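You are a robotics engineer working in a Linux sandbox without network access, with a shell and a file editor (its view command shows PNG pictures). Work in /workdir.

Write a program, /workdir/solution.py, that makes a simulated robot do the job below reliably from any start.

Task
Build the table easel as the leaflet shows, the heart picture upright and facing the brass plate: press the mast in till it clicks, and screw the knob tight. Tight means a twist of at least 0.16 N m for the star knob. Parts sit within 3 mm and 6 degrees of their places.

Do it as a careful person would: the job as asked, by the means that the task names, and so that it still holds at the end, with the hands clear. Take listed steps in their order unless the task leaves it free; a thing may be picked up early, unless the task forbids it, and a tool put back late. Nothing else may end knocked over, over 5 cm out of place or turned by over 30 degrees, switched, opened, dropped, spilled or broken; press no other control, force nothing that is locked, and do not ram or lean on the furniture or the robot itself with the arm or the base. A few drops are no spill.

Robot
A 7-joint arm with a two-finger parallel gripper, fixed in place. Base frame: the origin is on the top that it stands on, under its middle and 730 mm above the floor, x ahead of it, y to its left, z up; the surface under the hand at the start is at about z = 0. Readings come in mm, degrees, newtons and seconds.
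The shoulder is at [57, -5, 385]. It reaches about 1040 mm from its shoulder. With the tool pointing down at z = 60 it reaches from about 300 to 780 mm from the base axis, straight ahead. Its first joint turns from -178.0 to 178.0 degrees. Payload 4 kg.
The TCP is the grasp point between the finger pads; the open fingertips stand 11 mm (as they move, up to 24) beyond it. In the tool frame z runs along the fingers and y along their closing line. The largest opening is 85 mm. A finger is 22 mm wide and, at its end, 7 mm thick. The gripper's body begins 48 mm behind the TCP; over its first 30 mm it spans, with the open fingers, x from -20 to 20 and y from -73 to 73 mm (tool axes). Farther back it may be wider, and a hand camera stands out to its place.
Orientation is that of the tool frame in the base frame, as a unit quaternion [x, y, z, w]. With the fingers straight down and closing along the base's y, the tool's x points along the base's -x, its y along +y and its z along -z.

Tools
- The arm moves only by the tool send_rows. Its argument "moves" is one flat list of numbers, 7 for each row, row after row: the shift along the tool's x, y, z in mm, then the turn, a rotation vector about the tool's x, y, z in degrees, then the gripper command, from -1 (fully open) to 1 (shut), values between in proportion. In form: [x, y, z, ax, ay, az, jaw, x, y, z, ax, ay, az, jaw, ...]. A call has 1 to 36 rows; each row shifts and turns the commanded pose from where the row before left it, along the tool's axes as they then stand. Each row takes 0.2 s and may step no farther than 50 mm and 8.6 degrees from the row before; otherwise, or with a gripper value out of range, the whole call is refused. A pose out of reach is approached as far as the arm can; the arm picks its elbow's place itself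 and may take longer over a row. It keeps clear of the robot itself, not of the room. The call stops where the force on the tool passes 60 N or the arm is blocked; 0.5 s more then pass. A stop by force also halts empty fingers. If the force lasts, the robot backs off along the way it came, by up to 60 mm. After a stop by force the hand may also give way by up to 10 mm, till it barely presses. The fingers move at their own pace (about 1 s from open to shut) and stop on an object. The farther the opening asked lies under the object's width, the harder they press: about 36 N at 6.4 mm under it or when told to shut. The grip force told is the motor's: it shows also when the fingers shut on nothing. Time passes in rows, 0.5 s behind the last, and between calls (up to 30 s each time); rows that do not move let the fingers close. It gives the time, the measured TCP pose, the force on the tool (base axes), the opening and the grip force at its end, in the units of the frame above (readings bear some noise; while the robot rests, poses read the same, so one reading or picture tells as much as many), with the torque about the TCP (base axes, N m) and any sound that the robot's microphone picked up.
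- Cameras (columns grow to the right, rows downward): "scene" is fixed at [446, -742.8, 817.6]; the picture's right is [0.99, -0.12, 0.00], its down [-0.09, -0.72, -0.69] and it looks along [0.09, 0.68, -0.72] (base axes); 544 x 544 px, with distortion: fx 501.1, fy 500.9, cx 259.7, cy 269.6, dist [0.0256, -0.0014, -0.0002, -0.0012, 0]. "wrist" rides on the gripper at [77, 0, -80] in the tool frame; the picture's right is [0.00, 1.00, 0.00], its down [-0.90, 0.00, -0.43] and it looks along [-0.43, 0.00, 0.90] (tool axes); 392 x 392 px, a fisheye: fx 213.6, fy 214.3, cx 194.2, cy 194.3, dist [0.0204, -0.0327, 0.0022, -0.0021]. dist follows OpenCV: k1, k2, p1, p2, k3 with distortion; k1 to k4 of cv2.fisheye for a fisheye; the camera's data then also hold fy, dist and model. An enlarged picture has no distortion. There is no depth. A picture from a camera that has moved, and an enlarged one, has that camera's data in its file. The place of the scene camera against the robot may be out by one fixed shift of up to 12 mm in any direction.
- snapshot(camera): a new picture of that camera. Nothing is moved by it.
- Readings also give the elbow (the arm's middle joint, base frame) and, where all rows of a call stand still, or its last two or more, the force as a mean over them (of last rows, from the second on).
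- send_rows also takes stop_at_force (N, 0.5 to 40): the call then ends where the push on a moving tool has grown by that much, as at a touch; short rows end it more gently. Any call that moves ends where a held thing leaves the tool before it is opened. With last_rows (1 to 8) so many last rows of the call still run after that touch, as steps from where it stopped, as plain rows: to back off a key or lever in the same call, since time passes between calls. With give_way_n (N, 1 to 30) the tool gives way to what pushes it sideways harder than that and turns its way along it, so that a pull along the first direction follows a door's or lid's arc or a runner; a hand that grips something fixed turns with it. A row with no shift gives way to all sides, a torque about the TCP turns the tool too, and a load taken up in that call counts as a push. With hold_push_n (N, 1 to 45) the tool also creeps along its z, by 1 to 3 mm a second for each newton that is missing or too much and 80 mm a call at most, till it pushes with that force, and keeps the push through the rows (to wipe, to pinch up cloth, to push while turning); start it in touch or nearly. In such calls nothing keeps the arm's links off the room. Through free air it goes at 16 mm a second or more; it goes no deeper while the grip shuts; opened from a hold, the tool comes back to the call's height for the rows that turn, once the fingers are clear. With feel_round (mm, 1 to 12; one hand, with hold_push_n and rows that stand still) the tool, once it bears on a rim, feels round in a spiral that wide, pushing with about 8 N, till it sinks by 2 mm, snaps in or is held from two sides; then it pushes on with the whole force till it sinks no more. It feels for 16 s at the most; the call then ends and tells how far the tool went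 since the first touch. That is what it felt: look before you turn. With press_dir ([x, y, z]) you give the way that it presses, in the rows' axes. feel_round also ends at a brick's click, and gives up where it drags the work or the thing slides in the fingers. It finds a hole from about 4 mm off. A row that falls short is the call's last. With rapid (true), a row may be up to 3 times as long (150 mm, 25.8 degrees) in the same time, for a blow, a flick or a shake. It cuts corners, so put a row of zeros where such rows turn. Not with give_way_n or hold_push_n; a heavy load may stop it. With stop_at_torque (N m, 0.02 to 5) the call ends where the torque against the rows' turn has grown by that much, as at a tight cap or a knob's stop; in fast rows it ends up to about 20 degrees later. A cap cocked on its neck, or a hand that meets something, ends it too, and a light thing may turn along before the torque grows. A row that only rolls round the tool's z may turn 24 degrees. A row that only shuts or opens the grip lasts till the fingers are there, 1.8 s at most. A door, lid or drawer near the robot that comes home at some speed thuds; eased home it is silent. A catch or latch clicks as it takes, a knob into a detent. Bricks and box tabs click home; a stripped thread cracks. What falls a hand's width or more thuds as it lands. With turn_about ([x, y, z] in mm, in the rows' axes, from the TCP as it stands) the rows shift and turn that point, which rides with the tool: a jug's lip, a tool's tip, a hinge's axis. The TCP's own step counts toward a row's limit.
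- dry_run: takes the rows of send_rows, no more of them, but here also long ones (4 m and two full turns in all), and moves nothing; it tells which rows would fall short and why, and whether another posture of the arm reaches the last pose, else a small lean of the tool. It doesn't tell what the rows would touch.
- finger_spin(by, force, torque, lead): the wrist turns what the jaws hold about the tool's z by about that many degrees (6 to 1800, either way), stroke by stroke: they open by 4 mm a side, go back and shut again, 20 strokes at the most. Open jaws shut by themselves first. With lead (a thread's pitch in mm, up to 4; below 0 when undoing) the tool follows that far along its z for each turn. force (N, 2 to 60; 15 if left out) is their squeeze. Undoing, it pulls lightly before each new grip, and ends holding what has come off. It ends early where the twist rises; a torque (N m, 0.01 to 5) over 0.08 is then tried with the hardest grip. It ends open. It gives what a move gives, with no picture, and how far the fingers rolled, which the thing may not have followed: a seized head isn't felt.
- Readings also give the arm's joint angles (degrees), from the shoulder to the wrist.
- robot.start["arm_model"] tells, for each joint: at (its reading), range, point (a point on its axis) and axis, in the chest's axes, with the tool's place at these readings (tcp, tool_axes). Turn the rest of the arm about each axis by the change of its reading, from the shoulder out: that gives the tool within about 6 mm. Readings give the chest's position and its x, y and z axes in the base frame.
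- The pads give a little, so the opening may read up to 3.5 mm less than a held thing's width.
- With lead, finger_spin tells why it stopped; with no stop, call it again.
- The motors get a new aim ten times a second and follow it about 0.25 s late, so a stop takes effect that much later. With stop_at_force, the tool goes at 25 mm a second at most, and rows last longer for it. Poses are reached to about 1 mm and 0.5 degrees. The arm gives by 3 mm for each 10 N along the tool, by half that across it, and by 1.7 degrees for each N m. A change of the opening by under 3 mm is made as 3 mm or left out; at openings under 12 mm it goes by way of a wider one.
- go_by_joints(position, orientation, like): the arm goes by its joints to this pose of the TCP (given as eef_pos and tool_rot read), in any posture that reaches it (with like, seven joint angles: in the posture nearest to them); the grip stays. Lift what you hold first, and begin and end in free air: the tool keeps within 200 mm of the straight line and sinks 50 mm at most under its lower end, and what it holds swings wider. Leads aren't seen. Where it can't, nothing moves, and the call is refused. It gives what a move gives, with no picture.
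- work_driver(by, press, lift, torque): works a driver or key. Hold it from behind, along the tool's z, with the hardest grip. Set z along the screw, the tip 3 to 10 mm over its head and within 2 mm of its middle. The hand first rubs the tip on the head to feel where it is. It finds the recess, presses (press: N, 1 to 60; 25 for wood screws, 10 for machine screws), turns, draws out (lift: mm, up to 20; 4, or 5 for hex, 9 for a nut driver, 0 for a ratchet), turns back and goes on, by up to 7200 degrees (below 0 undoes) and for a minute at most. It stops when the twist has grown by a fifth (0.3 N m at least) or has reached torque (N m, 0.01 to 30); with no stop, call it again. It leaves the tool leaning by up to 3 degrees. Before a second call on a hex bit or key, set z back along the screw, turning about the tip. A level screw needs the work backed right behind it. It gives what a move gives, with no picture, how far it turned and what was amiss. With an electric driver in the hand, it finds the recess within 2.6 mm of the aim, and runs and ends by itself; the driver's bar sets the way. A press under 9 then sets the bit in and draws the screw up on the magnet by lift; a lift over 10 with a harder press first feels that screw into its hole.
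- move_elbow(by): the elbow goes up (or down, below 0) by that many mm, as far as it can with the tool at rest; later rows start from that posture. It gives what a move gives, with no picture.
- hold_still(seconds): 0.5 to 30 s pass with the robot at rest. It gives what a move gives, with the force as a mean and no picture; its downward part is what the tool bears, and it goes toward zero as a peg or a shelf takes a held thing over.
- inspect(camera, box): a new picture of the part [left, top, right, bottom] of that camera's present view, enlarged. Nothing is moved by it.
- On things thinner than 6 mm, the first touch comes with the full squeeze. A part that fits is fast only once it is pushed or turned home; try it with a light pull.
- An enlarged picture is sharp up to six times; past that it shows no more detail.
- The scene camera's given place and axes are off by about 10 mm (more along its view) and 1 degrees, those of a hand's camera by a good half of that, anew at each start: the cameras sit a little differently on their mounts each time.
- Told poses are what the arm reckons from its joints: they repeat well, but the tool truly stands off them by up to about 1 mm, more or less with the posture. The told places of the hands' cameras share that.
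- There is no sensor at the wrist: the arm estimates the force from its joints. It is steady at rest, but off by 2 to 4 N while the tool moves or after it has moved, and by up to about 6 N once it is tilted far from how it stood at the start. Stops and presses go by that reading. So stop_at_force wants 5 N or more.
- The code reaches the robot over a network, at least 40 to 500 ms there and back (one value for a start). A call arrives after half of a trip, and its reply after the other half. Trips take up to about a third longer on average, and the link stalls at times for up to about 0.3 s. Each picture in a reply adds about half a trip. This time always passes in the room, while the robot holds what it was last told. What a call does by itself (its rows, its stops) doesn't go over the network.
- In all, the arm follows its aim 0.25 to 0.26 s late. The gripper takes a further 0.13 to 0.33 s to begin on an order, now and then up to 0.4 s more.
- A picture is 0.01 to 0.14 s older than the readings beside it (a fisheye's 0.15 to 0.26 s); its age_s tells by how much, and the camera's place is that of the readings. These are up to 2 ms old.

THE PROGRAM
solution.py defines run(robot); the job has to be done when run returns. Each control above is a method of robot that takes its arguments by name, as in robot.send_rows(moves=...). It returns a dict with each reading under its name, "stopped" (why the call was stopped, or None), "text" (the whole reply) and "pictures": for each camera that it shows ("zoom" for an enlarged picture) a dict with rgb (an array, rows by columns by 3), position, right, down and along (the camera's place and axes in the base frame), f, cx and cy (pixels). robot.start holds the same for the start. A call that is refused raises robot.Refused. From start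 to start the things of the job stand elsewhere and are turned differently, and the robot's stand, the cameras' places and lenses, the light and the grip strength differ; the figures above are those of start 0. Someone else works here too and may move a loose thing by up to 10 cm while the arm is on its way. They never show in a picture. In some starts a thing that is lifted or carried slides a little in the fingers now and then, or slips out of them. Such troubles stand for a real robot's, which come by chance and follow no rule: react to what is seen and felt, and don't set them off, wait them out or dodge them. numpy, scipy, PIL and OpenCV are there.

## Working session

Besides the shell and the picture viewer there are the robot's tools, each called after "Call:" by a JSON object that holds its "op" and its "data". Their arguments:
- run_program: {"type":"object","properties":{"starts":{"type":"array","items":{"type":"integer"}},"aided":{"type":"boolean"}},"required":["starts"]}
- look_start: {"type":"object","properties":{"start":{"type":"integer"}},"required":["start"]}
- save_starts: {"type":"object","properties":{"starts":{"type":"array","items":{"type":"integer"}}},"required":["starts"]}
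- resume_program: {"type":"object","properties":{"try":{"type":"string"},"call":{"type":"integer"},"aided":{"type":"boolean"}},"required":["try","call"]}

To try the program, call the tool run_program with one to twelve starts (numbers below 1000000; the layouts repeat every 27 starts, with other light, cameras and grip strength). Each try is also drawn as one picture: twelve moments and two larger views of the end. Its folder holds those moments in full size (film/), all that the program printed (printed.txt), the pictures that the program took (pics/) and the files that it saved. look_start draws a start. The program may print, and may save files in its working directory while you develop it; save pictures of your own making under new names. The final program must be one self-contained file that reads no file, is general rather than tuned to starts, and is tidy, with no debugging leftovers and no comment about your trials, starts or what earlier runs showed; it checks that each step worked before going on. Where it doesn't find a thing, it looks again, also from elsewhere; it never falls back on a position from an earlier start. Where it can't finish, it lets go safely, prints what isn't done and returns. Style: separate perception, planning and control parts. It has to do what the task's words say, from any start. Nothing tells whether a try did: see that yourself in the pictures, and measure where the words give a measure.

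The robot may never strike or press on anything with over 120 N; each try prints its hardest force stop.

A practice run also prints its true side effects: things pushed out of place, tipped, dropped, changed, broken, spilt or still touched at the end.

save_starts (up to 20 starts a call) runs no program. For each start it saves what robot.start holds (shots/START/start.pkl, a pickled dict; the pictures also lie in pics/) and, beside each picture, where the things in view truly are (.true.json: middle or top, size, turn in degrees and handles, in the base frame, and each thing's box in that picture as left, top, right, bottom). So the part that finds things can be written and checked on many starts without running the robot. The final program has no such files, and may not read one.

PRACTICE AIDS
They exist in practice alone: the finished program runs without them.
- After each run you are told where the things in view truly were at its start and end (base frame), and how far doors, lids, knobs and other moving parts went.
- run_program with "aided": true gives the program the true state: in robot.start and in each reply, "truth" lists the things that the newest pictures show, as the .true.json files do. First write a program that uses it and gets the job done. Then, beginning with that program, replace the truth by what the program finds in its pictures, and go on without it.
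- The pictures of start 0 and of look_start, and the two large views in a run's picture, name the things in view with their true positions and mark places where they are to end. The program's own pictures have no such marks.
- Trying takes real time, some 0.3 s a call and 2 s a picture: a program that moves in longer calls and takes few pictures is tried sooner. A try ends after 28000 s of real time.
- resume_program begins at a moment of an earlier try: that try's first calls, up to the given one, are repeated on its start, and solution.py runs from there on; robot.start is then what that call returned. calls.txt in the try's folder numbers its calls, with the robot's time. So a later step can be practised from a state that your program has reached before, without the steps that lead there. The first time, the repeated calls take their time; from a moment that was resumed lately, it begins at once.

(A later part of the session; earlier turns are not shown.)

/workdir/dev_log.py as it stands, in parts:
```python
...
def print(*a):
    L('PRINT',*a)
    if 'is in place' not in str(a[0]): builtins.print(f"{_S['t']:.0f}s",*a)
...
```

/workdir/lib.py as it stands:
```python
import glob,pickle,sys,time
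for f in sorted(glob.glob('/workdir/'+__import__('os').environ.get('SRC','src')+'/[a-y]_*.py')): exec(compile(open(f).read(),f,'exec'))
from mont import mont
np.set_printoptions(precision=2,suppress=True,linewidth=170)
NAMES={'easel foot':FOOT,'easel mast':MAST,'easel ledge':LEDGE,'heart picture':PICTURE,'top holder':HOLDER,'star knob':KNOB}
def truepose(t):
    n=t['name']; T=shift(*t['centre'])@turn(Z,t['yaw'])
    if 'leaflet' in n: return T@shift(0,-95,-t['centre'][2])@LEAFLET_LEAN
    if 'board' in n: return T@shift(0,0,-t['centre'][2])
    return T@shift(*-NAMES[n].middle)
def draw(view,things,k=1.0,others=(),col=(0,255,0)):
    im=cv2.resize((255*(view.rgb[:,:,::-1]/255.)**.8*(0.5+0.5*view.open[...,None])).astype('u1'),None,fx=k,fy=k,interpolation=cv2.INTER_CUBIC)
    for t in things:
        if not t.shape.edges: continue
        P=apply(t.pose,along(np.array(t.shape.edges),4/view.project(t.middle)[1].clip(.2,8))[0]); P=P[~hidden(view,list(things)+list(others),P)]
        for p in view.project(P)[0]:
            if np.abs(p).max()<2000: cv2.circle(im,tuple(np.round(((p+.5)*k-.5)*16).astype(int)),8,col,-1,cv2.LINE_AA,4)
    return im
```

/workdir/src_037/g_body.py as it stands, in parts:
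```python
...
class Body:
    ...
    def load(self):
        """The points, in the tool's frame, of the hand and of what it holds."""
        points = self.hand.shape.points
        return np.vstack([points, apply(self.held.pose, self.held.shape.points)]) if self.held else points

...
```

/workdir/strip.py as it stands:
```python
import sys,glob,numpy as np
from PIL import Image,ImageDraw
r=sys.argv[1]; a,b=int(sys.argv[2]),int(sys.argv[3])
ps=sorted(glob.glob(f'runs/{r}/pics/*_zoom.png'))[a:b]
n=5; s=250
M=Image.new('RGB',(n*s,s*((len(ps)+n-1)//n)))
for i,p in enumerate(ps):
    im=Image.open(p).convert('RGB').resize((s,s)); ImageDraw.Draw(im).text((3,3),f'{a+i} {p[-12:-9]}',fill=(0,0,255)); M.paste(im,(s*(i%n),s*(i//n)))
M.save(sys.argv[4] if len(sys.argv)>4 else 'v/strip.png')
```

Call:
{"op": "run_program", "data": {"starts": [103,104,105,106,107,108,109,110,111,112,113,114], "aided": true}}

```text
start 103: the program ran to its end; ended at 908 s after 308 calls; force stops 0; side effects: none; picture: runs/039_start103/film.png
truly, at the start (base frame, mm): easel foot middle [505.0, -79.0, 26.0], turned 174.0 degrees; easel ledge middle [864.0, -291.0, 16.0], turned 54.0 degrees; heart picture middle [350.0, 179.0, 68.0], turned 105.0 degrees; top holder middle [286.0, 131.0, 18.0], turned 3.0 degrees; easel mast middle [725.0, -200.0, 95.0], turned 137.0 degrees; star knob middle [610.0, -208.0, 20.0], turned -166.0 degrees; picture board middle [268.0, 177.0, 15.0], turned 105.0 degrees
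truly, at the end (base frame, mm): easel foot middle [505.0, -78.0, 26.0], turned 174.0 degrees; easel ledge middle [504.0, -87.0, 61.0], turned 173.0 degrees; heart picture middle [506.0, -76.0, 123.0], turned 173.0 degrees; top holder middle [504.0, -88.0, 184.0], turned 173.0 degrees; easel mast middle [503.0, -98.0, 116.0], turned 173.0 degrees; star knob middle [503.0, -98.0, 204.0], turned 176.0 degrees; easel leaflet middle [369.0, -313.0, 133.0], turned 135.0 degrees; mast board middle [693.0, -273.0, 17.0], turned 137.0 degrees
151s The mast: it didn't go home.
186s The mast: it didn't go home.
252s The ledge: the fingers didn't shut on it.

start 104: the program ran to its end; ended at 544 s after 175 calls; force stops 0; side effects: none; picture: runs/039_start104/film.png
truly, at the start (base frame, mm): easel foot middle [456.0, 22.0, 26.0], turned 130.0 degrees; easel ledge middle [314.0, -67.0, 18.0], turned -107.0 degrees; heart picture middle [714.0, 79.0, 68.0], turned 39.0 degrees; top holder middle [607.0, 144.0, 18.0], turned -70.0 degrees; easel mast middle [372.0, -250.0, 95.0], turned 39.0 degrees; star knob middle [204.0, -246.0, 20.0], turned -164.0 degrees; easel leaflet middle [285.0, 224.0, 133.0], turned 38.0 degrees; picture board middle [679.0, 154.0, 15.0], turned 39.0 degrees
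truly, at the end (base frame, mm): easel foot middle [456.0, 22.0, 26.0], turned 130.0 degrees; easel ledge middle [449.0, 16.0, 61.0], turned 130.0 degrees; heart picture middle [458.0, 24.0, 123.0], turned 130.0 degrees; top holder middle [448.0, 16.0, 184.0], turned 130.0 degrees; easel mast middle [441.0, 9.0, 116.0], turned -50.0 degrees; star knob middle [441.0, 9.0, 204.0], turned -169.0 degrees; easel leaflet middle [285.0, 224.0, 133.0], turned 38.0 degrees; mast board middle [302.0, -210.0, 17.0], turned 39.0 degrees; picture board middle [679.0, 154.0, 15.0], turned 39.0 degrees

start 105: the program ran to its end; ended at 815 s after 233 calls; force stops 0; side effects: none; picture: runs/039_start105/film.png
truly, at the start (base frame, mm): easel foot middle [527.0, -15.0, 26.0], turned -166.0 degrees; easel ledge middle [707.0, -251.0, 18.0], turned -59.0 degrees; heart picture middle [381.0, 299.0, 68.0], turned 140.0 degrees; top holder middle [380.0, 147.0, 18.0], turned 160.0 degrees; easel mast middle [751.0, -163.0, 95.0], turned 130.0 degrees; star knob middle [844.0, -229.0, 20.0], turned -71.0 degrees; easel leaflet middle [274.0, -219.0, 133.0], turned 127.0 degrees; mast board middle [713.0, -235.0, 17.0], turned 130.0 degrees
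truly, at the end (base frame, mm): easel foot middle [527.0, -15.0, 26.0], turned -166.0 degrees; easel ledge middle [529.0, -25.0, 61.0], turned -167.0 degrees; heart picture middle [526.0, -14.0, 123.0], turned -167.0 degrees; top holder middle [529.0, -25.0, 184.0], turned -167.0 degrees; easel mast middle [531.0, -35.0, 116.0], turned 13.0 degrees; star knob middle [531.0, -35.0, 204.0], turned -45.0 degrees; easel leaflet middle [274.0, -219.0, 133.0], turned 127.0 degrees; mast board middle [713.0, -235.0, 17.0], turned 130.0 degrees
118s The mast: it slipped out of the fingers.
299s The picture: it slipped out of the fingers.
524s The star knob: the fingers didn't shut on it.

start 106: the program ran to its end; ended at 681 s after 201 calls; force stops 0; side effects: none; picture: runs/039_start106/film.png
truly, at the start (base frame, mm): easel foot middle [521.0, -38.0, 26.0], turned 54.0 degrees; easel ledge middle [322.0, -169.0, 18.0], turned 82.0 degrees; heart picture middle [727.0, 144.0, 68.0], turned 58.0 degrees; top holder middle [698.0, 29.0, 15.0], turned -26.0 degrees; easel mast middle [354.0, -276.0, 95.0], turned 43.0 degrees; star knob middle [482.0, -193.0, 11.0], turned -13.0 degrees; mast board middle [280.0, -242.0, 17.0], turned 43.0 degrees
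truly, at the end (base frame, mm): easel foot middle [521.0, -38.0, 26.0], turned 54.0 degrees; easel ledge middle [514.0, -32.0, 61.0], turned 54.0 degrees; heart picture middle [523.0, -39.0, 123.0], turned 54.0 degrees; top holder middle [513.0, -33.0, 184.0], turned 54.0 degrees; easel mast middle [505.0, -26.0, 116.0], turned 54.0 degrees; star knob middle [505.0, -26.0, 204.0], turned -5.0 degrees; easel leaflet middle [306.0, 255.0, 133.0], turned 49.0 degrees; picture board middle [670.0, 203.0, 15.0], turned 58.0 degrees; mast board middle [280.0, -242.0, 17.0], turned 43.0 degrees
328s The top holder: the hand met something on the way to it.

start 107: the program ran to its end; ended at 1022 s after 307 calls; force stops 0; side effects: none; picture: runs/039_start107/film.png
truly, at the start (base frame, mm): easel foot middle [610.0, 25.0, 26.0], turned 98.0 degrees; easel ledge middle [377.0, -181.0, 18.0], turned 133.0 degrees; heart picture middle [793.0, 178.0, 68.0], turned 39.0 degrees; top holder middle [708.0, 265.0, 18.0], turned -125.0 degrees; easel mast middle [441.0, -152.0, 95.0], turned 52.0 degrees; star knob middle [336.0, 1.0, 20.0], turned 172.0 degrees; mast board middle [363.0, -129.0, 17.0], turned 52.0 degrees
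truly, at the end (base frame, mm): easel foot middle [610.0, 25.0, 26.0], turned 98.0 degrees; easel ledge middle [601.0, 23.0, 61.0], turned 98.0 degrees; heart picture middle [612.0, 25.0, 123.0], turned 98.0 degrees; top holder middle [600.0, 24.0, 184.0], turned 99.0 degrees; easel mast middle [590.0, 22.0, 116.0], turned 99.0 degrees; star knob middle [590.0, 22.0, 204.0], turned -140.0 degrees; mast board middle [431.0, -108.0, 17.0], turned 94.0 degrees; easel leaflet middle [468.0, 352.0, 133.0], turned 36.0 degrees; picture board middle [758.0, 253.0, 15.0], turned 39.0 degrees
201s The ledge: the hand met something on the way to it.
217s The ledge: the hand met something on the way to it.
258s The ledge: the hand met something on the way to it.
312s The ledge: it slipped out of the fingers.
374s The ledge: the hand met something on the way to it.
395s The ledge: the hand met something on the way to it.
473s The ledge: the hand met something on the way to it.
562s The ledge: it slipped out of the fingers.

start 108: the program ran to its end; ended at 623 s after 177 calls; force stops 0; side effects: none; picture: runs/039_start108/film.png
truly, at the start (base frame, mm): easel foot middle [472.0, -79.0, 26.0], turned -122.0 degrees; easel ledge middle [200.0, -223.0, 18.0], turned -166.0 degrees; heart picture middle [749.0, 106.0, 68.0], turned 40.0 degrees; top holder middle [624.0, 92.0, 18.0], turned 37.0 degrees; easel mast middle [333.0, -258.0, 95.0], turned 55.0 degrees; star knob middle [296.0, -329.0, 20.0], turned 1.0 degrees; easel leaflet middle [360.0, 219.0, 133.0], turned 45.0 degrees; picture board middle [712.0, 180.0, 15.0], turned 40.0 degrees
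truly, at the end (base frame, mm): easel foot middle [472.0, -79.0, 26.0], turned -122.0 degrees; easel ledge middle [480.0, -84.0, 61.0], turned -121.0 degrees; heart picture middle [470.0, -77.0, 123.0], turned -121.0 degrees; top holder middle [480.0, -84.0, 184.0], turned -122.0 degrees; easel mast middle [489.0, -89.0, 116.0], turned 58.0 degrees; star knob middle [489.0, -89.0, 204.0], turned 1.0 degrees; easel leaflet middle [360.0, 219.0, 133.0], turned 45.0 degrees; mast board middle [254.0, -240.0, 17.0], turned 55.0 degrees

start 109: the program ran to its end; ended at 556 s after 178 calls; force stops 0; side effects: none; picture: runs/039_start109/film.png
truly, at the start (base frame, mm): easel foot middle [545.0, 129.0, 26.0], turned 71.0 degrees; easel ledge middle [403.0, -26.0, 18.0], turned -165.0 degrees; heart picture middle [804.0, 205.0, 68.0], turned 43.0 degrees; top holder middle [666.0, 300.0, 18.0], turned 66.0 degrees; easel mast middle [437.0, -130.0, 95.0], turned 57.0 degrees; star knob middle [383.0, -231.0, 20.0], turned -169.0 degrees; easel leaflet middle [351.0, 283.0, 133.0], turned 36.0 degrees
truly, at the end (base frame, mm): easel foot middle [545.0, 129.0, 26.0], turned 71.0 degrees; easel ledge middle [537.0, 132.0, 61.0], turned 71.0 degrees; heart picture middle [548.0, 128.0, 123.0], turned 71.0 degrees; top holder middle [536.0, 132.0, 184.0], turned 71.0 degrees; easel mast middle [526.0, 135.0, 116.0], turned 71.0 degrees; star knob middle [526.0, 135.0, 204.0], turned -109.0 degrees; easel leaflet middle [351.0, 283.0, 133.0], turned 36.0 degrees; picture board middle [764.0, 277.0, 15.0], turned 43.0 degrees; mast board middle [358.0, -114.0, 17.0], turned 57.0 degrees

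start 110: the program ran to its end; ended at 698 s after 220 calls; force stops 0; side effects: none; picture: runs/039_start110/film.png
truly, at the start (base frame, mm): easel foot middle [515.0, -12.0, 26.0], turned -83.0 degrees; easel ledge middle [339.0, -138.0, 18.0], turned -54.0 degrees; heart picture middle [748.0, 192.0, 68.0], turned 71.0 degrees; top holder middle [542.0, 235.0, 16.0], turned 21.0 degrees; easel mast middle [328.0, -253.0, 95.0], turned 33.0 degrees; star knob middle [235.0, -224.0, 20.0], turned -70.0 degrees; mast board middle [262.0, -207.0, 17.0], turned 33.0 degrees
truly, at the end (base frame, mm): easel foot middle [515.0, -12.0, 26.0], turned -83.0 degrees; easel ledge middle [524.0, -10.0, 61.0], turned -84.0 degrees; heart picture middle [513.0, -12.0, 123.0], turned -83.0 degrees; top holder middle [524.0, -11.0, 184.0], turned -83.0 degrees; easel mast middle [535.0, -10.0, 116.0], turned 97.0 degrees; star knob middle [535.0, -10.0, 204.0], turned -81.0 degrees; picture board middle [678.0, 237.0, 15.0], turned 71.0 degrees
171s The ledge: it slipped out of the fingers.

start 111: the program ran to its end; ended at 676 s after 187 calls; force stops 0; side effects: none; picture: runs/039_start111/film.png
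truly, at the start (base frame, mm): easel foot middle [457.0, 408.0, 26.0], turned 3.0 degrees; easel ledge middle [680.0, 267.0, 18.0], turned 14.0 degrees; heart picture middle [204.0, 399.0, 68.0], turned -178.0 degrees; top holder middle [178.0, 324.0, 18.0], turned 134.0 degrees; easel mast middle [723.0, 421.0, 95.0], turned -171.0 degrees; star knob middle [683.0, 358.0, 20.0], turned -3.0 degrees; easel leaflet middle [503.0, 51.0, 133.0], turned -175.0 degrees
truly, at the end (base frame, mm): easel foot middle [457.0, 408.0, 26.0], turned 3.0 degrees; easel ledge middle [457.0, 417.0, 61.0], turned 3.0 degrees; heart picture middle [457.0, 406.0, 123.0], turned 3.0 degrees; top holder middle [457.0, 417.0, 184.0], turned 3.0 degrees; easel mast middle [456.0, 428.0, 116.0], turned -177.0 degrees; star knob middle [456.0, 428.0, 204.0], turned -56.0 degrees; picture board middle [187.0, 318.0, 15.0], turned -178.0 degrees; easel leaflet middle [503.0, 51.0, 133.0], turned -175.0 degrees; mast board middle [764.0, 351.0, 17.0], turned -171.0 degrees

start 112: the program ran to its end; ended at 671 s after 218 calls; force stops 0; side effects: none; picture: runs/039_start112/film.png
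truly, at the start (base frame, mm): easel foot middle [499.0, -12.0, 26.0], turned -161.0 degrees; easel ledge middle [190.0, -245.0, 18.0], turned -109.0 degrees; heart picture middle [717.0, 112.0, 68.0], turned 35.0 degrees; top holder middle [711.0, 202.0, 18.0], turned 9.0 degrees; easel mast middle [329.0, -226.0, 95.0], turned 61.0 degrees; star knob middle [193.0, -96.0, 20.0], turned 15.0 degrees; mast board middle [249.0, -216.0, 17.0], turned 61.0 degrees
truly, at the end (base frame, mm): easel foot middle [499.0, -12.0, 26.0], turned -162.0 degrees; easel ledge middle [502.0, -21.0, 61.0], turned -162.0 degrees; heart picture middle [499.0, -10.0, 123.0], turned -161.0 degrees; top holder middle [502.0, -21.0, 184.0], turned -162.0 degrees; easel mast middle [505.0, -31.0, 116.0], turned 18.0 degrees; star knob middle [505.0, -31.0, 204.0], turned 21.0 degrees; picture board middle [688.0, 189.0, 15.0], turned 35.0 degrees; easel leaflet middle [324.0, 287.0, 133.0], turned 28.0 degrees; mast board middle [249.0, -216.0, 17.0], turned 61.0 degrees

start 113: the program ran to its end; ended at 646 s after 180 calls; force stops 0; side effects: none; picture: runs/039_start113/film.png
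truly, at the start (base frame, mm): easel foot middle [586.0, 78.0, 26.0], turned 162.0 degrees; easel ledge middle [373.0, -251.0, 17.0], turned -36.0 degrees; heart picture middle [863.0, 217.0, 68.0], turned 35.0 degrees; top holder middle [687.0, 299.0, 18.0], turned 11.0 degrees; easel mast middle [492.0, -140.0, 95.0], turned 53.0 degrees; star knob middle [544.0, -142.0, 20.0], turned -168.0 degrees; mast board middle [414.0, -119.0, 17.0], turned 53.0 degrees; easel leaflet middle [392.0, 254.0, 133.0], turned 39.0 degrees
truly, at the end (base frame, mm): easel foot middle [586.0, 78.0, 26.0], turned 162.0 degrees; easel ledge middle [584.0, 69.0, 61.0], turned 163.0 degrees; heart picture middle [587.0, 79.0, 123.0], turned 163.0 degrees; top holder middle [583.0, 68.0, 184.0], turned 163.0 degrees; easel mast middle [580.0, 58.0, 116.0], turned -17.0 degrees; star knob middle [580.0, 58.0, 204.0], turned 163.0 degrees; easel leaflet middle [392.0, 254.0, 133.0], turned 39.0 degrees; mast board middle [414.0, -119.0, 17.0], turned 53.0 degrees

start 114: the program ran to its end; ended at 662 s after 209 calls; force stops 0; side effects: none; picture: runs/039_start114/film.png
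truly, at the start (base frame, mm): easel foot middle [560.0, 8.0, 26.0], turned -97.0 degrees; easel ledge middle [275.0, -209.0, 18.0], turned 17.0 degrees; heart picture middle [797.0, 187.0, 68.0], turned 56.0 degrees; top holder middle [711.0, 208.0, 18.0], turned 28.0 degrees; easel mast middle [413.0, -187.0, 95.0], turned 75.0 degrees; star knob middle [324.0, -322.0, 20.0], turned 77.0 degrees; easel leaflet middle [312.0, 271.0, 133.0], turned 60.0 degrees
truly, at the end (base frame, mm): easel foot middle [560.0, 8.0, 26.0], turned -97.0 degrees; easel ledge middle [570.0, 7.0, 61.0], turned -98.0 degrees; heart picture middle [558.0, 9.0, 123.0], turned -98.0 degrees; top holder middle [570.0, 6.0, 184.0], turned -97.0 degrees; easel mast middle [580.0, 5.0, 116.0], turned 83.0 degrees; star knob middle [580.0, 5.0, 204.0], turned 85.0 degrees; picture board middle [742.0, 248.0, 15.0], turned 56.0 degrees; easel leaflet middle [312.0, 271.0, 133.0], turned 60.0 degrees; mast board middle [333.0, -197.0, 17.0], turned 75.0 degrees
294s The top holder: the fingers didn't shut on it.
```

```bash
cd /workdir && awk '/mast is in place/{f=1} f{print} /ledge is in place/{exit}' runs/039_start107/log.txt | sed 's/  */ /g; s/\[ /[/g; s/ \]/]/g' | grep -v "swing\|arrived" | cut -c1-150 | head -90
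```

```text
 126 PRINT The mast is in place.
 126 GRASP ledge [50. 0. 16.] lean 16 w52.8 +32
 143 search ledge n=1 v21 0.04 [381.9 -165.2 17.7] err [-92.1 -27.2 -0.3] yaw 8.4 tilt 0.0/0 1s
 151 search ledge n=1 v22 0.42 [474.1 -137.5 17.7] err [0.1 0.5 -0.3] yaw -0.6 tilt 0.0/0 2s
 151 search ledge n=1L v22 0.37 [474.2 -138.2 17.2] err [0.2 -0.2 -0.8] yaw -0.4 tilt 5.5/0 24s
 181 search ledge n=1 v23 0.44 [474.6 -137.5 17.7] err [0.6 0.5 -0.3] yaw -0.3 tilt 0.0/0 1s
 181 way [1284. 189. 615. 468.] 
 181 GRASP ledge [-50. 0. 12.] lean 15 w52.8 +32
 192 search ledge n=1 v24 0.51 [474.7 -137.9 17.7] err [0.7 0.1 -0.3] yaw -0.3 tilt 0.0/0 1s
 192 way [805. 82. 393. 311.] 
 199 line 85 12.0 off [1.2 0.2 8.4] 0.8 F [-0.6 -1.6 2.9] STOP 
 201 PRINT The ledge: the hand met something on the way to it.
 201 GRASP ledge [-40. 0. 14.] lean 30 w52.8 +32
 208 search ledge n=1 v25 0.49 [474.7 -138.2 17.8] err [0.7 -0.2 -0.2] yaw -0.2 tilt 0.1/0 1s
 208 way [637. 138. 344. 289.] 
 216 line 85 12.0 off [5.2 -0.1 8.5] 0.7 F [1. -1.5 1.4] STOP 
 217 PRINT The ledge: the hand met something on the way to it.
 221 search ledge n=1 v26 0.44 [474.1 -138. 17.8] err [0.1 -0. -0.2] yaw -0.5 tilt 0.0/0 1s
 231 search ledge n=1 v27 0.43 [473.8 -136.9 17.6] err [-0.2 1.1 -0.4] yaw -0.4 tilt 0.0/0 1s
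 231 way [1241. 192. 595. 469.] 
 231 GRASP ledge [-50. 0. 12.] lean 15 w52.8 +32
 249 search ledge n=1 v28 0.51 [474.7 -138.2 17.9] err [0.7 -0.2 -0.1] yaw -0.3 tilt 0.1/0 1s
 249 way [790. 79. 393. 308.] 
 256 line 86 12.0 off [3. 2.6 6.6] 1.1 F [-2.1 2.8 10.9] 
 258 PRINT The ledge: the hand met something on the way to it.
 261 search ledge n=1 v29 0.43 [474.6 -138.3 17.8] err [0.6 -0.3 -0.2] yaw -0.5 tilt 0.0/0 2s
 272 search ledge n=1 v30 0.44 [474.1 -137.3 17.9] err [0.1 0.7 -0.1] yaw -0.4 tilt 0.0/0 2s
 272 way [1235. 195. 598. 469.] 
 272 GRASP ledge [-58. 0. 14.] lean 30 w52.8 +32
 290 search ledge n=1 v31 0.49 [474.5 -138. 17.7] err [0.5 -0. -0.3] yaw -0.3 tilt 0.1/0 1s
 290 way [620. 143. 337. 282.] 
 299 grip 53.1 24.4 [0.6, 0.3, 0.6] 
 302 in hand v32 [-0.4 -0.3 0.5 0. -0.1 0.] 0.47 err [-0.1 0.1 -0.5] yaw -0.1 tilt 0.5/0
 302 DEST [598. 22.6 51.7] True
 302 low 27 z 71 q [-17. 51. 3. 64. -28. 82. -54.] 2s
 312 PRINT The ledge: it slipped out of the fingers.
 315 search ledge n=1 v33 0.37 [471.6 -8.6 11.4] err [-2.4 0.4 -6.6] yaw 0.9 tilt 10.7/0 2s
 315 search ledge n=1L v33 0.38 [472. -8.7 13.5] err [-2. 0.3 -4.5] yaw 0.9 tilt 10.9/0 39s
 352 search ledge n=1 v34 0.52 [473.3 -9.4 18.1] err [-0.7 -0.4 0.1] yaw -0.3 tilt 1.0/0 1s
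 352 way [1259. -116. 559. 374.] 
 352 GRASP ledge [-50. 0. 12.] lean 15 w52.8 +32
 366 search ledge n=1 v35 0.54 [473.6 -9.1 18.] err [-0.4 -0.1 -0.] yaw -0.3 tilt 0.3/0 1s
 366 way [963. -27. 485. 314.] 
 373 line 85 12.0 off [2.9 -4.7 8.] 1.3 F [-2.3 1.2 2.8] STOP 
 374 PRINT The ledge: the hand met something on the way to it.
 374 GRASP ledge [-40. 0. 14.] lean 30 w52.8 +32
 386 search ledge n=1 v36 0.50 [473.7 -9.3 17.7] err [-0.3 -0.3 -0.3] yaw -0.3 tilt 0.3/0 1s
 386 way [723. -9. 354. 244.] 
 394 line 84 12.0 off [-1.9 -4.7 8.7] 0.6 F [-2.5 -0.5 0.8] STOP 
 395 PRINT The ledge: the hand met something on the way to it.
 401 search ledge n=1 v37 0.39 [473.3 -10. 8.9] err [-0.7 -1. -9.1] yaw -0.7 tilt 0.0/0 2s
 401 search ledge n=1L v37 0.42 [474.8 -8.4 21.4] err [0.8 0.6 3.4] yaw -0.8 tilt 8.5/0 37s
 439 search ledge n=1 v38 0.46 [473.8 -8.4 17.4] err [-0.2 0.6 -0.6] yaw -0.4 tilt 0.4/0 1s
 439 way [1281. -121. 672. 451.] 
 439 GRASP ledge [-50. 0. 12.] lean 15 w52.8 +32
 465 search ledge n=1 v39 0.54 [473.4 -9.5 18.] err [-0.6 -0.5 0.] yaw -0.2 tilt 0.3/0 1s
 465 way [968. -24. 485. 313.] 
 472 line 85 12.0 off [2.9 -3.9 8.5] 1.3 F [-1.7 0.6 1.8] STOP 
 473 PRINT The ledge: the hand met something on the way to it.
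 479 search ledge n=1 v40 0.38 [473.3 -9.6 8.9] err [-0.7 -0.6 -9.1] yaw -0.8 tilt 0.0/0 2s
 479 search ledge n=1L v40 0.41 [474.7 -8.3 21.] err [0.7 0.7 3.] yaw -0.8 tilt 7.8/0 34s
 517 search ledge n=1 v41 0.49 [473.9 -8.3 17.3] err [-0.1 0.7 -0.7] yaw -0.3 tilt 0.4/0 1s
 517 way [1278. -117. 671. 453.] 
 517 GRASP ledge [-58. 0. 16.] lean 30 w52.8 +32
 542 search ledge n=1 v42 0.49 [473.9 -9.1 17.7] err [-0.1 -0.1 -0.3] yaw -0.3 tilt 0.4/0 1s
 542 way [713. 7. 360. 252.] 
 549 line 85 12.0 off [0.1 -2.2 1.3] 0.4 F [-3.9 -3. 2.4] 
 551 grip 52.8 24.8 [-1.9, -0.1, -0.1] 
 554 in hand v43 [-0.1 -0.1 -0.2 0. 0.1 0.] 0.51 err [0. -0.1 -0.7] yaw -0.2 tilt 0.4/0
 554 DEST [598. 22.6 51.7] True
 554 low 22 z 128 q [-14. 51. 9. 64. -32. 84. -52.] 2s
 562 PRINT The ledge: it slipped out of the fingers.
 566 search ledge n=1 v44 0.37 [534.3 -54.9 10.7] err [-0.7 -1.9 -24.3] yaw 0.1 tilt 10.0/26 2s
 566 search ledge n=1L v44 0.43 [534.4 -54.4 31.3] err [-0.6 -1.4 -3.7] yaw 0.3 tilt 25.7/26 36s
 599 search ledge n=1 v45 0.47 [534.8 -53.9 34.4] err [-0.2 -0.9 -0.6] yaw 0.2 tilt 26.3/26 1s
 599 way [1031. -1. 636. 484.] 
 599 GRASP ledge [-50. 0. 12.] lean 27 w52.8 +32
 607 search ledge n=1 v46 0.49 [534.5 -53.6 35.3] err [-0.5 -0.6 0.3] yaw 0.3 tilt 26.5/26 1s
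 607 way [830. -61. 464. 298.] 
 616 grip 53.1 24.4 [0.5, 1.5, 0.6] 
 619 in hand v47 [0.1 -0.2 0.5 0. -0.1 0.1] 0.48 err [0.4 -0.9 -0.7] yaw 0.3 tilt 26.4/26
 619 DEST [598. 22.6 51.7] True
 619 low 18 z 173 q [-15. 45. -9. 71. -8. 70. -70.] 1s
 627 in hand v48 [-0.1 -0. 0. 0. -0. 0.] 0.47 err [-0. -0.3 0.1] yaw 0.7 tilt 1.1/1
 627 easel v49 0.39 err [-0.5 -0.1 -0.7] yaw 0.5 tilt 0.0/0 mast [0. 0. 0. 0. 0. 0.1]
 627 DEST [600.1 23.5 51.3] True
 632 line 14 8.0 off [-0.5 0.7 0.5] 0.1 F [-0.3 0.1 -0.6] 
 639 helix off [-0. -0.1 1.5] F [-1. -1.3 -0.3] 
 640 in hand v50 [0. 0. -0. 0. 0. -0.] 0.50 err [-0.1 -0.8 -0.4] yaw 0.7 tilt 0.3/0
 648 line 144 6.0 off [-0.1 -0.4 8.2] 0.2 F [-1.1 -3. 0.3] STOP 
```

View /workdir/runs/039_start107/film.png

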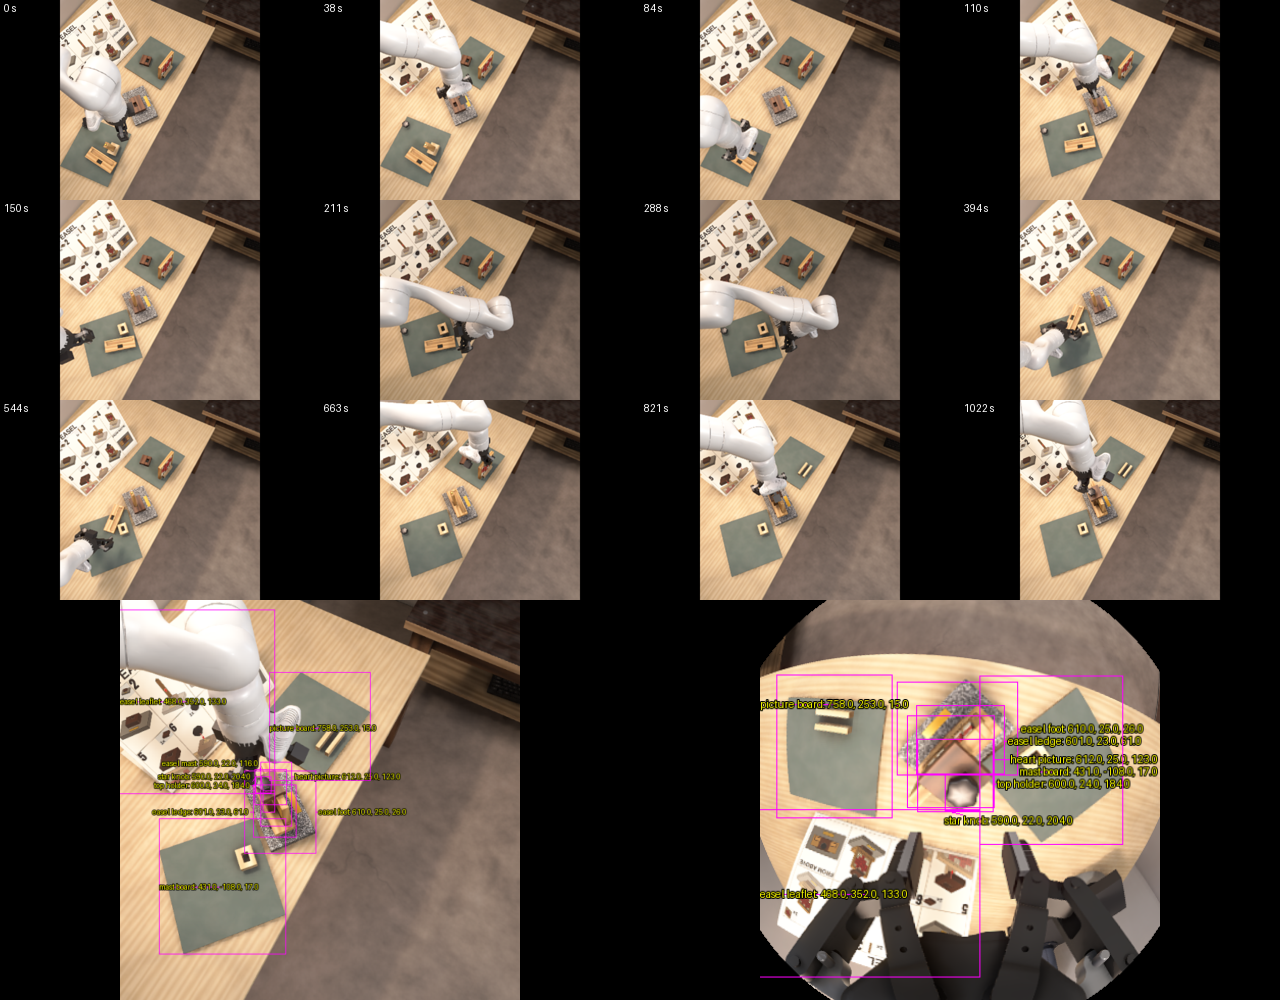

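```bash
cd /workdir && awk '/GRASP mast/{f=1} f{print} /mast is in place/{exit}' runs/039_start107/log.txt | sed 's/  */ /g; s/\[ /[/g; s/ \]/]/g' | cut -c1-150; grep -n "search mast\|search mat" runs/039_start107/log.txt | head -5 | cut -c1-150; python3 strip.py 039_start107 12 22 v/s107.png; echo; awk '/GRASP mast/{f=1} f{print} /mast is in place/{exit}' runs/039_start103/log.txt | sed 's/  */ /g; s/\[ /[/g; s/ \]/]/g' | cut -c1-130
```

```text
 52 GRASP mast [0. 0. 132.] lean 0 w22 +32
 78 swing [441. -152. 242.] [-21. 25. 1. 108. -1. 47. -15.] dq 1.0 
 81 search mast n=1 v13 0.50 [440.9 -152. 95.3] err [-0.1 -0. 0.3] yaw -0.1 tilt 0.5/0 1s
 81 way [274. 141.] 
 89 grip 22.1 25.2 [0.1, -0.6, 1.0] 
 92 in hand v14 [-0.1 -0.2 24.8 0. -0.1 -0.] 0.39 err [-0.5 -0.1 -1.1] yaw -0.1 tilt 0.5/1
 92 DEST [590.1 20.9 29.7] True
 92 low 16 z 122 q [-5. 39. -12. 82. 8. 60. -0.] 1s
 98 arrived dq [1. -0. 1. 0. -0. -0. 0.]
 99 in hand v15 [-0.6 0.3 1.7 -0. 0.5 0.] 0.30 err [-0.1 0.2 -2.7] yaw 0.4 tilt 0.6/1
 99 easel v16 0.33 err [0.4 -0.7 -0.5] yaw 0.4 tilt 0.0/0
 99 DEST [590.6 21.4 29.5] True
 102 line 3 8.0 off [0.5 -0.2 0.] 0.2 F [0.4 -0.5 -2.] 
 110 helix off [0.7 -0. 1.9] F [-0.7 0.4 4.4] 
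 111 in hand v17 [-0.1 0.2 -0.2 -0. -0.3 -0.] 0.43 err [-0.1 0.3 -1.5] yaw 0.5 tilt 0.4/0
 113 line 26 6.0 off [1.2 -0.1 25.2] 0.4 F [1.1 -0.4 -0.9] STOP 
 114 in hand v18 [-0.5 -0.3 -0.4 0. -0.5 -0.] 0.46 err [-1. -0.7 -1.9] yaw 0.5 tilt 0.8/1
 117 line 28 7.5 off [0.8 -0.4 7.7] 0.2 F [0.8 0.7 -0.3] STOP 
 119 line 10 22.0 off [1.7 0.3 9.4] 0.5 F [-0.5 0.6 13.7] 
 121 line 19 14.0 off [1.3 0.9 13.3] 0.7 F [-2.5 1.1 20.1] snap
 126 easel v19 0.36 err [-0.2 -0.5 -0.3] yaw 0.5 tilt 0.0/0
 126 sits v20 True [-0.1 2.9 0.3 1.4 0. 0.1] 0.47 err [-0.9 -0.7 -0.1] yaw -0.4 tilt 1.3/0
 126 PRINT The mast is in place.
16:   52   search mat n=8 v12 0.49 [ 363.2 -129.2    4.6]  4s
17:   52   search mat n=8 v12 0.40 [757.2 252.1   4. ]  4s
19:   52   search mast n=8 v12 0.36 [ 440.7 -152.    95.2] err [-0.3  0.   0.2] yaw 0.9 tilt 0.1/0 2s
25:   81   search mast n=1 v13 0.50 [ 440.9 -152.    95.3] err [-0.1 -0.   0.3] yaw -0.1 tilt 0.5/0 1s

 54 GRASP mast [0. 0. 132.] lean 0 w14 +32
 84 swing [722. -200. 241.] [-17. 64. -2. 29. 2. 87. 153.] dq 2.0 
 87 search mast n=1 v13 0.49 [723.9 -199.4 94.7] err [-1.1 0.6 -0.3] yaw -0.8 tilt 0.0/0 1s
 87 way [295. 196.] 
 95 grip 14.0 33.5 [-0.7, 0.2, 0.9] 
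 99 in hand v14 [0.5 -0.5 -3.8 -0. 0.2 0.] 0.35 err [-1.3 0.5 3.4] yaw -0.2 tilt 0.1/0
 99 DEST [502.6 -98.8 29.5] True
 99 low 61 z 138 q [27. 47. 66. 103. -48. 64. -130.] 3s
 117 arrived dq [1. 0. 1. -0. -1. 1. -0.]
 118 in hand v15 [-0.1 0. 0.1 0. 0. -0.] 0.35 err [-1.2 -0.2 4.4] yaw 0.1 tilt 0.1/0
 118 easel v16 0.34 err [0.4 -0. 0.1] yaw -0.4 tilt 0.0/0
 118 DEST [503.2 -98.9 30.1] True
 122 line 3 8.0 off [-0.1 0.2 0.1] 0.2 F [-0.6 1.1 1.4] 
 130 helix off [-0.6 -0. -0.5] F [-1. -0.3 0.7] 
 131 in hand v17 [-0.2 0. -0.1 0. -0.1 -0.] 0.34 err [-1. 0. 3.9] yaw -0.4 tilt 0.1/0
 134 line 24 6.0 off [-0.4 0.3 13.] 0.3 F [-1.1 0.3 1.6] STOP 
 135 in hand v18 [-0. -0. 0.2 0. 0.1 -0.] 0.26 err [-0.9 0.3 3.9] yaw -0.4 tilt 0.1/0
 138 line 15 6.0 off [0.2 -0.5 13.] 0.1 F [-0.9 0.6 2.5] STOP 
 139 in hand v19 [0.2 -0. -0.2 -0. 0.1 0.] 0.28 err [-0.9 -0.2 4.2] yaw -0.4 tilt 0.1/0
 142 line 15 7.5 off [0.3 0. 12.9] 0.2 F [0.6 0.7 2.2] STOP 
 143 in hand v20 [-2. 0. -0.1 0. -2.7 0.] 0.30 err [1.2 -0.4 4.1] yaw -0.4 tilt 2.5/0
 146 line 14 9.0 off [-1.4 0. 14.4] 0.4 F [-1.9 1.4 2.3] STOP 
 147 in hand v21 [0.3 -0. -0.1 0. 0.2 -0.] 0.27 err [1.6 -0.8 4.6] yaw -0.2 tilt 0.2/2
 149 line 2 off [0.1 -0.1 -2.] 0.1 F [-1.7 1.3 -2.6] 
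 151 line 38 off [2. -0.5 -0.4] 0.5 F [0.5 1.4 0.] 
 151 PRINT The mast: it didn't go home.
 151 DEST [503.2 -98.9 30.1] True
 152 line 2 off [2. -0.3 -0.7] 0.5 F [0.5 1.4 0.1] 
 153 in hand v22 [1.9 0.1 0.3 -0. 2.5 0.] 0.32 err [-1.1 -0.8 4.3] yaw 0.3 tilt 3.0/3
 153 easel v23 0.35 err [-0. -0.7 0.1] yaw -0.6 tilt 0.0/0
 153 DEST [502.7 -98.6 30.1] True
 158 line 3 8.0 off [-0.2 -0.4 0.8] 0.3 F [-0.5 0.5 -1.] 
 165 helix off [-0.3 0.1 0.5] F [-0.7 0.4 -0.1] 
 166 in hand v24 [-0.1 -0. 0.2 -0. 0.1 -0.] 0.32 err [-0.3 -0.7 4.3] yaw -0.3 tilt 0.2/0
 169 line 24 6.0 off [0.2 0.1 12.8] 0.2 F [0. 1.4 0.9] STOP 
 170 in hand v25 [0.1 -0. 0.1 0. 0.1 -0.] 0.25 err [-0.4 -0.8 3.9] yaw 0.2 tilt 0.3/0
 173 line 14 6.0 off [0.6 0.2 12.7] 0.3 F [0.4 1.3 0.3] STOP 
 174 in hand v26 [0. 0. -0.1 0. -0. 0.] 0.26 err [-0.3 0.2 3.9] yaw -0.3 tilt 0.2/0
 177 line 15 7.5 off [-0.8 0.3 12.8] 0.3 F [0.9 0.5 -0.5] STOP 
 178 in hand v27 [0. -0. -0.1 0. -0. -0.] 0.25 err [-1.1 -0.5 4.1] yaw 0.2 tilt 0.3/0
 181 line 15 9.0 off [-0.1 -0.3 12.8] 0.3 F [-0.1 0.4 0.7] STOP 
 182 in hand v28 [0.1 0. -0.3 0. -0. -0.] 0.26 err [-0.6 -0.9 4.3] yaw 0.3 tilt 0.2/0
 186 PRINT The mast: it didn't go home.
 186 DEST [502.7 -98.6 30.1] True
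 188 in hand v29 [0.2 -0. 0.4 -0. 0.3 -0.] 0.33 err [-0.7 0. 3.5] yaw -0.2 tilt 0.6/1
 188 easel v30 0.32 err [-0.1 -0.4 0.3] yaw -0.7 tilt 0.1/0
 188 DEST [502.6 -98.3 30.2] True
 192 line 3 8.0 off [0.1 0.3 0.6] 0.1 F [-0.3 0.7 0.] 
 200 helix off [0.1 -0.7 -0.1] F [-0.2 2.4 -1.] 
 201 in hand v31 [-0.2 -0. 0.1 0. -0.1 0.] 0.33 err [-1. -0.3 4.] yaw 0.3 tilt 0.1/0
 203 line 24 6.0 off [0.6 0.4 12.5] 0.1 F [-0.9 1.3 1.3] STOP 
 205 line 10 22.0 off [0.4 -0.8 8.7] 0.2 F [-5.5 1.6 18.9] snap
 211 easel v32 0.33 err [0. -0.6 0.5] yaw -0.6 tilt 0.1/0
 211 sits v33 True [-2.3 -0.2 -0.5 -0.1 1. -0.4] 0.46 err [0.7 -0.6 -0.1] yaw -0.0 tilt 0.9/0
 211 PRINT The mast is in place.
```

View /workdir/v/s107.png

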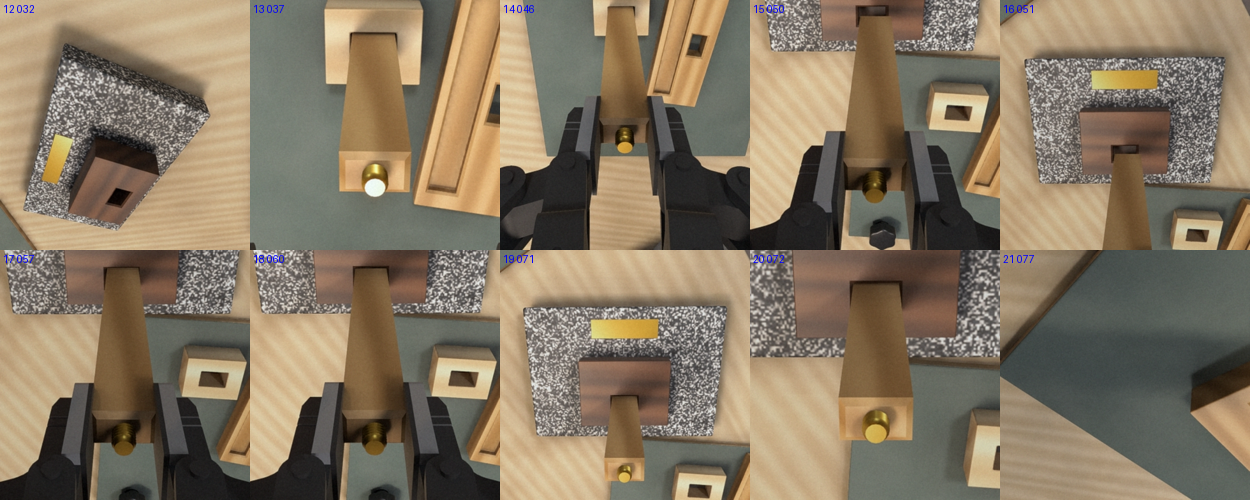

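```bash
cd /workdir && cat > boards.py <<'EOF'
import pickle,glob,sys,numpy as np
n=0
for d in sorted(glob.glob('runs/0[23]*_start*')+glob.glob('runs/04*_start*')):
    try: V=pickle.load(open(d+'/views.pkl','rb')); T=[v[1][5][1] for v in V]
    except Exception: continue
    n+=1
    for name in ('mast board','picture board','easel foot','easel leaflet'):
        s=[t[name] for t in T if name in t]
        if len(s)>1:
            dd=np.linalg.norm(np.subtract(s[-1]['centre'],s[0]['centre'])); da=(s[-1]['yaw']-s[0]['yaw']+180)%360-180
            if dd>6 or abs(da)>3: print(d,name,round(dd),round(da))
print(n,'runs')
EOF
python3 boards.py; echo; for f in runs/03[3-9]_start*/log.txt; do awk -v f=$f '/GRASP/{p=$3; first=1} /in hand/{s=$0; gsub(/\[ */,"",s); split(s,a," +"); k=(a[1]==""?1:0); dx=a[5+k]; dz=a[7+k]; ry=a[9+k]; if (dx*dx+dz*dz>64) print substr(f,6,13),p,(first?"lift":"carry"),dx,dz,ry; first=0}' $f; done | sort -k2,3 | column -c 200
```

```text
runs/023_start36 picture board 16 4
runs/033_start62 easel leaflet 43 3
runs/034_start66 easel leaflet 21 3
runs/039_start107 mast board 71 42
102 runs
bash: column: command not found
```

```bash
cd /workdir && for f in runs/03[3-9]_start*/log.txt; do awk -v f=$f '/GRASP/{p=$3; first=1} /in hand/{s=$0; gsub(/\[ */,"",s); split(s,a," +"); k=(a[1]==""?1:0); dx=a[5+k]; dz=a[7+k]; ry=a[9+k]; if (dx*dx+dz*dz>100) print p,(first?"lift":"carry"),int(dx),int(dz),int(ry); first=0}' $f; done | sort | paste -sd';' | fold -w 220; for r in 033_start62 034_start66; do python3 - <<EOF
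import pickle
V=pickle.load(open('runs/$r/views.pkl','rb')); last=None
for k,v in enumerate(V):
    t=v[1][5][1].get('easel leaflet')
    if t and t['centre']!=last: print('$r',k,t['centre'],t['yaw']); last=t['centre']
EOF
done
```

```text
mast carry -8 10 -6;mast carry 8 -14 -2;mast lift 0 24 0;picture carry -8 -26 -30;picture carry 11 20 0;picture carry 14 19 41;picture carry 6 13 17;picture carry 8 16 -1;picture lift -19 8 -10;picture lift 0 17 1;pictur
e lift 11 30 30;picture lift 13 12 31;picture lift 9 19 0;top carry 0 13 -1;top carry 0 13 0;top lift 11 1 -47
033_start62 4 [414.0, 349.0, 133.0] 53.0
033_start62 74 [380.0, 375.0, 133.0] 56.0
034_start66 4 [276.0, 232.0, 133.0] 36.0
034_start66 53 [258.0, 243.0, 133.0] 39.0
```

```bash
cd /workdir && f(){ sed 's/  */ /g; s/\[ /[/g; s/ \]/]/g' | cut -c1-140; }; grep -B16 -A2 " v74 " runs/033_start62/log.txt | f; grep leaflet runs/033_start62/log.txt | f; echo; grep -B12 -A2 " v53 " runs/034_start66/log.txt | f;  grep leaflet runs/034_start66/log.txt | f; cat sv.py | head -40
```

```text
 778 search top holder n=1L v69 0.38 [469.4 -57.4 51.5] err [4.4 2.6 14.5] yaw 132.7 tilt 78.2/90 54s
 814 swing [444. -37. 160.] [-5. 32. 1. 117. -1. 31. -34.] dq 1.0 
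 816 search top holder n=1 v70 0.53 [465.7 -59.5 37.4] err [0.7 0.5 0.4] yaw -119.2 tilt 90.0/90 1s
 816 way [306. 184. 107. 179. 161. 140. 103. 156.] 
 816 GRASP top holder [0. 0. 9.] lean 0 w53 +32
 822 swing [466. -59. 134.] [9. 39. 25. 114. -30. 33. -60.] dq 0.0 
 825 search top holder n=1 v71 0.56 [465.5 -59.1 37.6] err [0.5 0.9 0.6] yaw -34.5 tilt 90.0/90 1s
 825 way [392. -70. 66. -126. 179. -10. 115. -21.] 
 835 grip 52.9 38.5 [0.7, -1.0, 0.8] 
 838 in hand v72 [-1.3 -0.2 2.4 -0. 0.3 -0.] 0.51 err [0.7 1. 0.1] yaw 7.2 tilt 90.5/90
 838 DEST [450. -59. 37.3] False
 843 in hand v73 [-0. 0.1 0. 0. -0.1 0.] 0.52 err [0.1 0.9 0.1] yaw -13.3 tilt 89.9/90
 843 DEST [450. -59. 37.3] False
 848 line 41 5.0 off [0.1 0.3 32.3] 0.2 F [-0.3 -1.2 1.7] STOP 
 851 GRASP top holder [-12. 0. 12.] lean 75 w53 +32
 858 swing [450. 47. 184.] [57. 70. 27. 89. 30. 79. -145.] dq 1.0 
 862 search top holder n=1 v74 0.57 [450.2 -50.1 36.9] err [1.2 0.9 -0.1] yaw 123.4 tilt 90.0/90 1s
 862 way [384. -225. 25. -187. 176. -330. 18. -322.] 
 872 grip 52.9 39.0 [0.9, -2.8, 2.6] 
 16 leaflet [[414.0, 349.0, 133.0, 53.0]] 52.95446507666107
 16 search leaflet n=8 v7 0.44 [369.9 384. 90.1] 8s

 468 grip 53.2 36.4 [-0.3, 0.5, 2.1] 
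 471 in hand v51 [-0.1 -0.4 -0.3 -0. 0.1 -0.] 0.55 err [0.5 -0.4 -0.1] yaw 0.4 tilt 179.6/180
 471 DEST [591. 200. 27.9] False
 471 low 26 z 69 q [72. 81. 44. 125. -18. -47. -58.] 2s
 486 arrived dq [-1. -1. -1. 0. -0. -0. 2.]
 487 in hand v52 [-0.2 0. 0.3 -0. -0.2 0.] 0.52 err [0. 0.5 -0.] yaw 18.0 tilt 90.3/90
 487 DEST [591. 200. 27.9] False
 495 line 22 off [1.5 2.1 5.1] 0.8 F [-2.6 -1.5 1.] 
 497 line 43 5.0 off [6. 2.8 41.8] 2.2 F [-2.8 -1.3 -0.2] stopped in row 8: the arm was blocked (forearm on something outside); the commande
 500 line 85 off [10.1 -10.5 -9.5] 1.5 F [-2.1 -0.4 0.4] stopped in row 5: the arm was blocked (forearm on something outside); the commanded
 500 GRASP top holder [-0. 0. 9.] lean 1 w53 +32
 527 swing [559. 186. 247.] [21. 37. 0. 84. 0. 57. -21.] dq 1.0 
 531 search top holder n=1 v53 0.56 [606.7 198.4 27.7] err [0.7 -0.6 -0.3] yaw -45.5 tilt 90.0/90 1s
 531 way [303. 13. 69. 2. 84. -55. 35. -112.] 
 531 GRASP top holder [-0. -0. 9.] lean 0 w53 +32
 16 leaflet [[276.0, 232.0, 133.0, 36.0]] 35.274437486436724
 16 search leaflet n=8 v7 0.44 [251.8 288.7 89.7] 6s
# usage: sv.py RUN_START v1 v2 ... -> v/sv.png
import sys
from lib import *
SH={s.name:s for s in (FOOT,MAST,LEDGE,PICTURE,HOLDER,KNOB,LEAFLET,MAT,*RACKS.values())}
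def load(run):
    return pickle.load(open(f'/workdir/runs/{run}/views.pkl','rb'))
def getview(V,k):
    p,(me,tool,w,things,cargo,seated),fits=V[k]
    v=View(p,Thing(hand_shape(round(w)),tool),me)
    return v,[Thing(SH[n],a) for n,a in things if n in SH],[Thing(SH[n],a) for n,a in cargo],[Thing(SH[n],a) for n,a in fits if a is not None and n in SH]
if __name__=='__main__':
    V=load(sys.argv[1]); ims=[]
    for a in sys.argv[2:]:
        raw=a.endswith('r'); k=int(a.rstrip('r'))
        v,things,cargo,fits=getview(V,k)
        im=draw(v,[] if raw else fits,640/v.size,cargo)
        cv2.putText(im,a,(5,20),0,.7,(0,0,255),2); ims.append(im)
    n=min(3,len(ims)); 
    while len(ims)%n: ims.append(ims[0]*0)
    cv2.imwrite('v/sv.png',np.vstack([np.hstack(ims[i:i+n]) for i in range(0,len(ims),n)]))
def getscene(run,k):
    V=load(run); p,(me,tool,w,things,cargo,seated),fits=V[k]; S=dict(SH,wall=WALL,pedestal=PEDESTAL.shape)
    import os; f=f'/workdir/runs/{run}/start.pkl'
    sc=Scene(Arm(pickle.load(open(f if os.path.exists(f) else f'/workdir/shots/{int(run.split("start")[1])%27}/start.pkl','rb')))); sc.fixed=[]
    for n,a in things:
        if S[n] in STEPS or S[n] is FOOT: sc.parts[S[n]]=Thing(S[n],a)
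        else: sc.fixed.append(Thing(S[n],a))
    sc.seated=[S[n] for n in seated[0]]; sc.table=sc.parts[FOOT].pose[2,3]
    return sc,tool,w,[Thing(S[n],a) for n,a in cargo]
```

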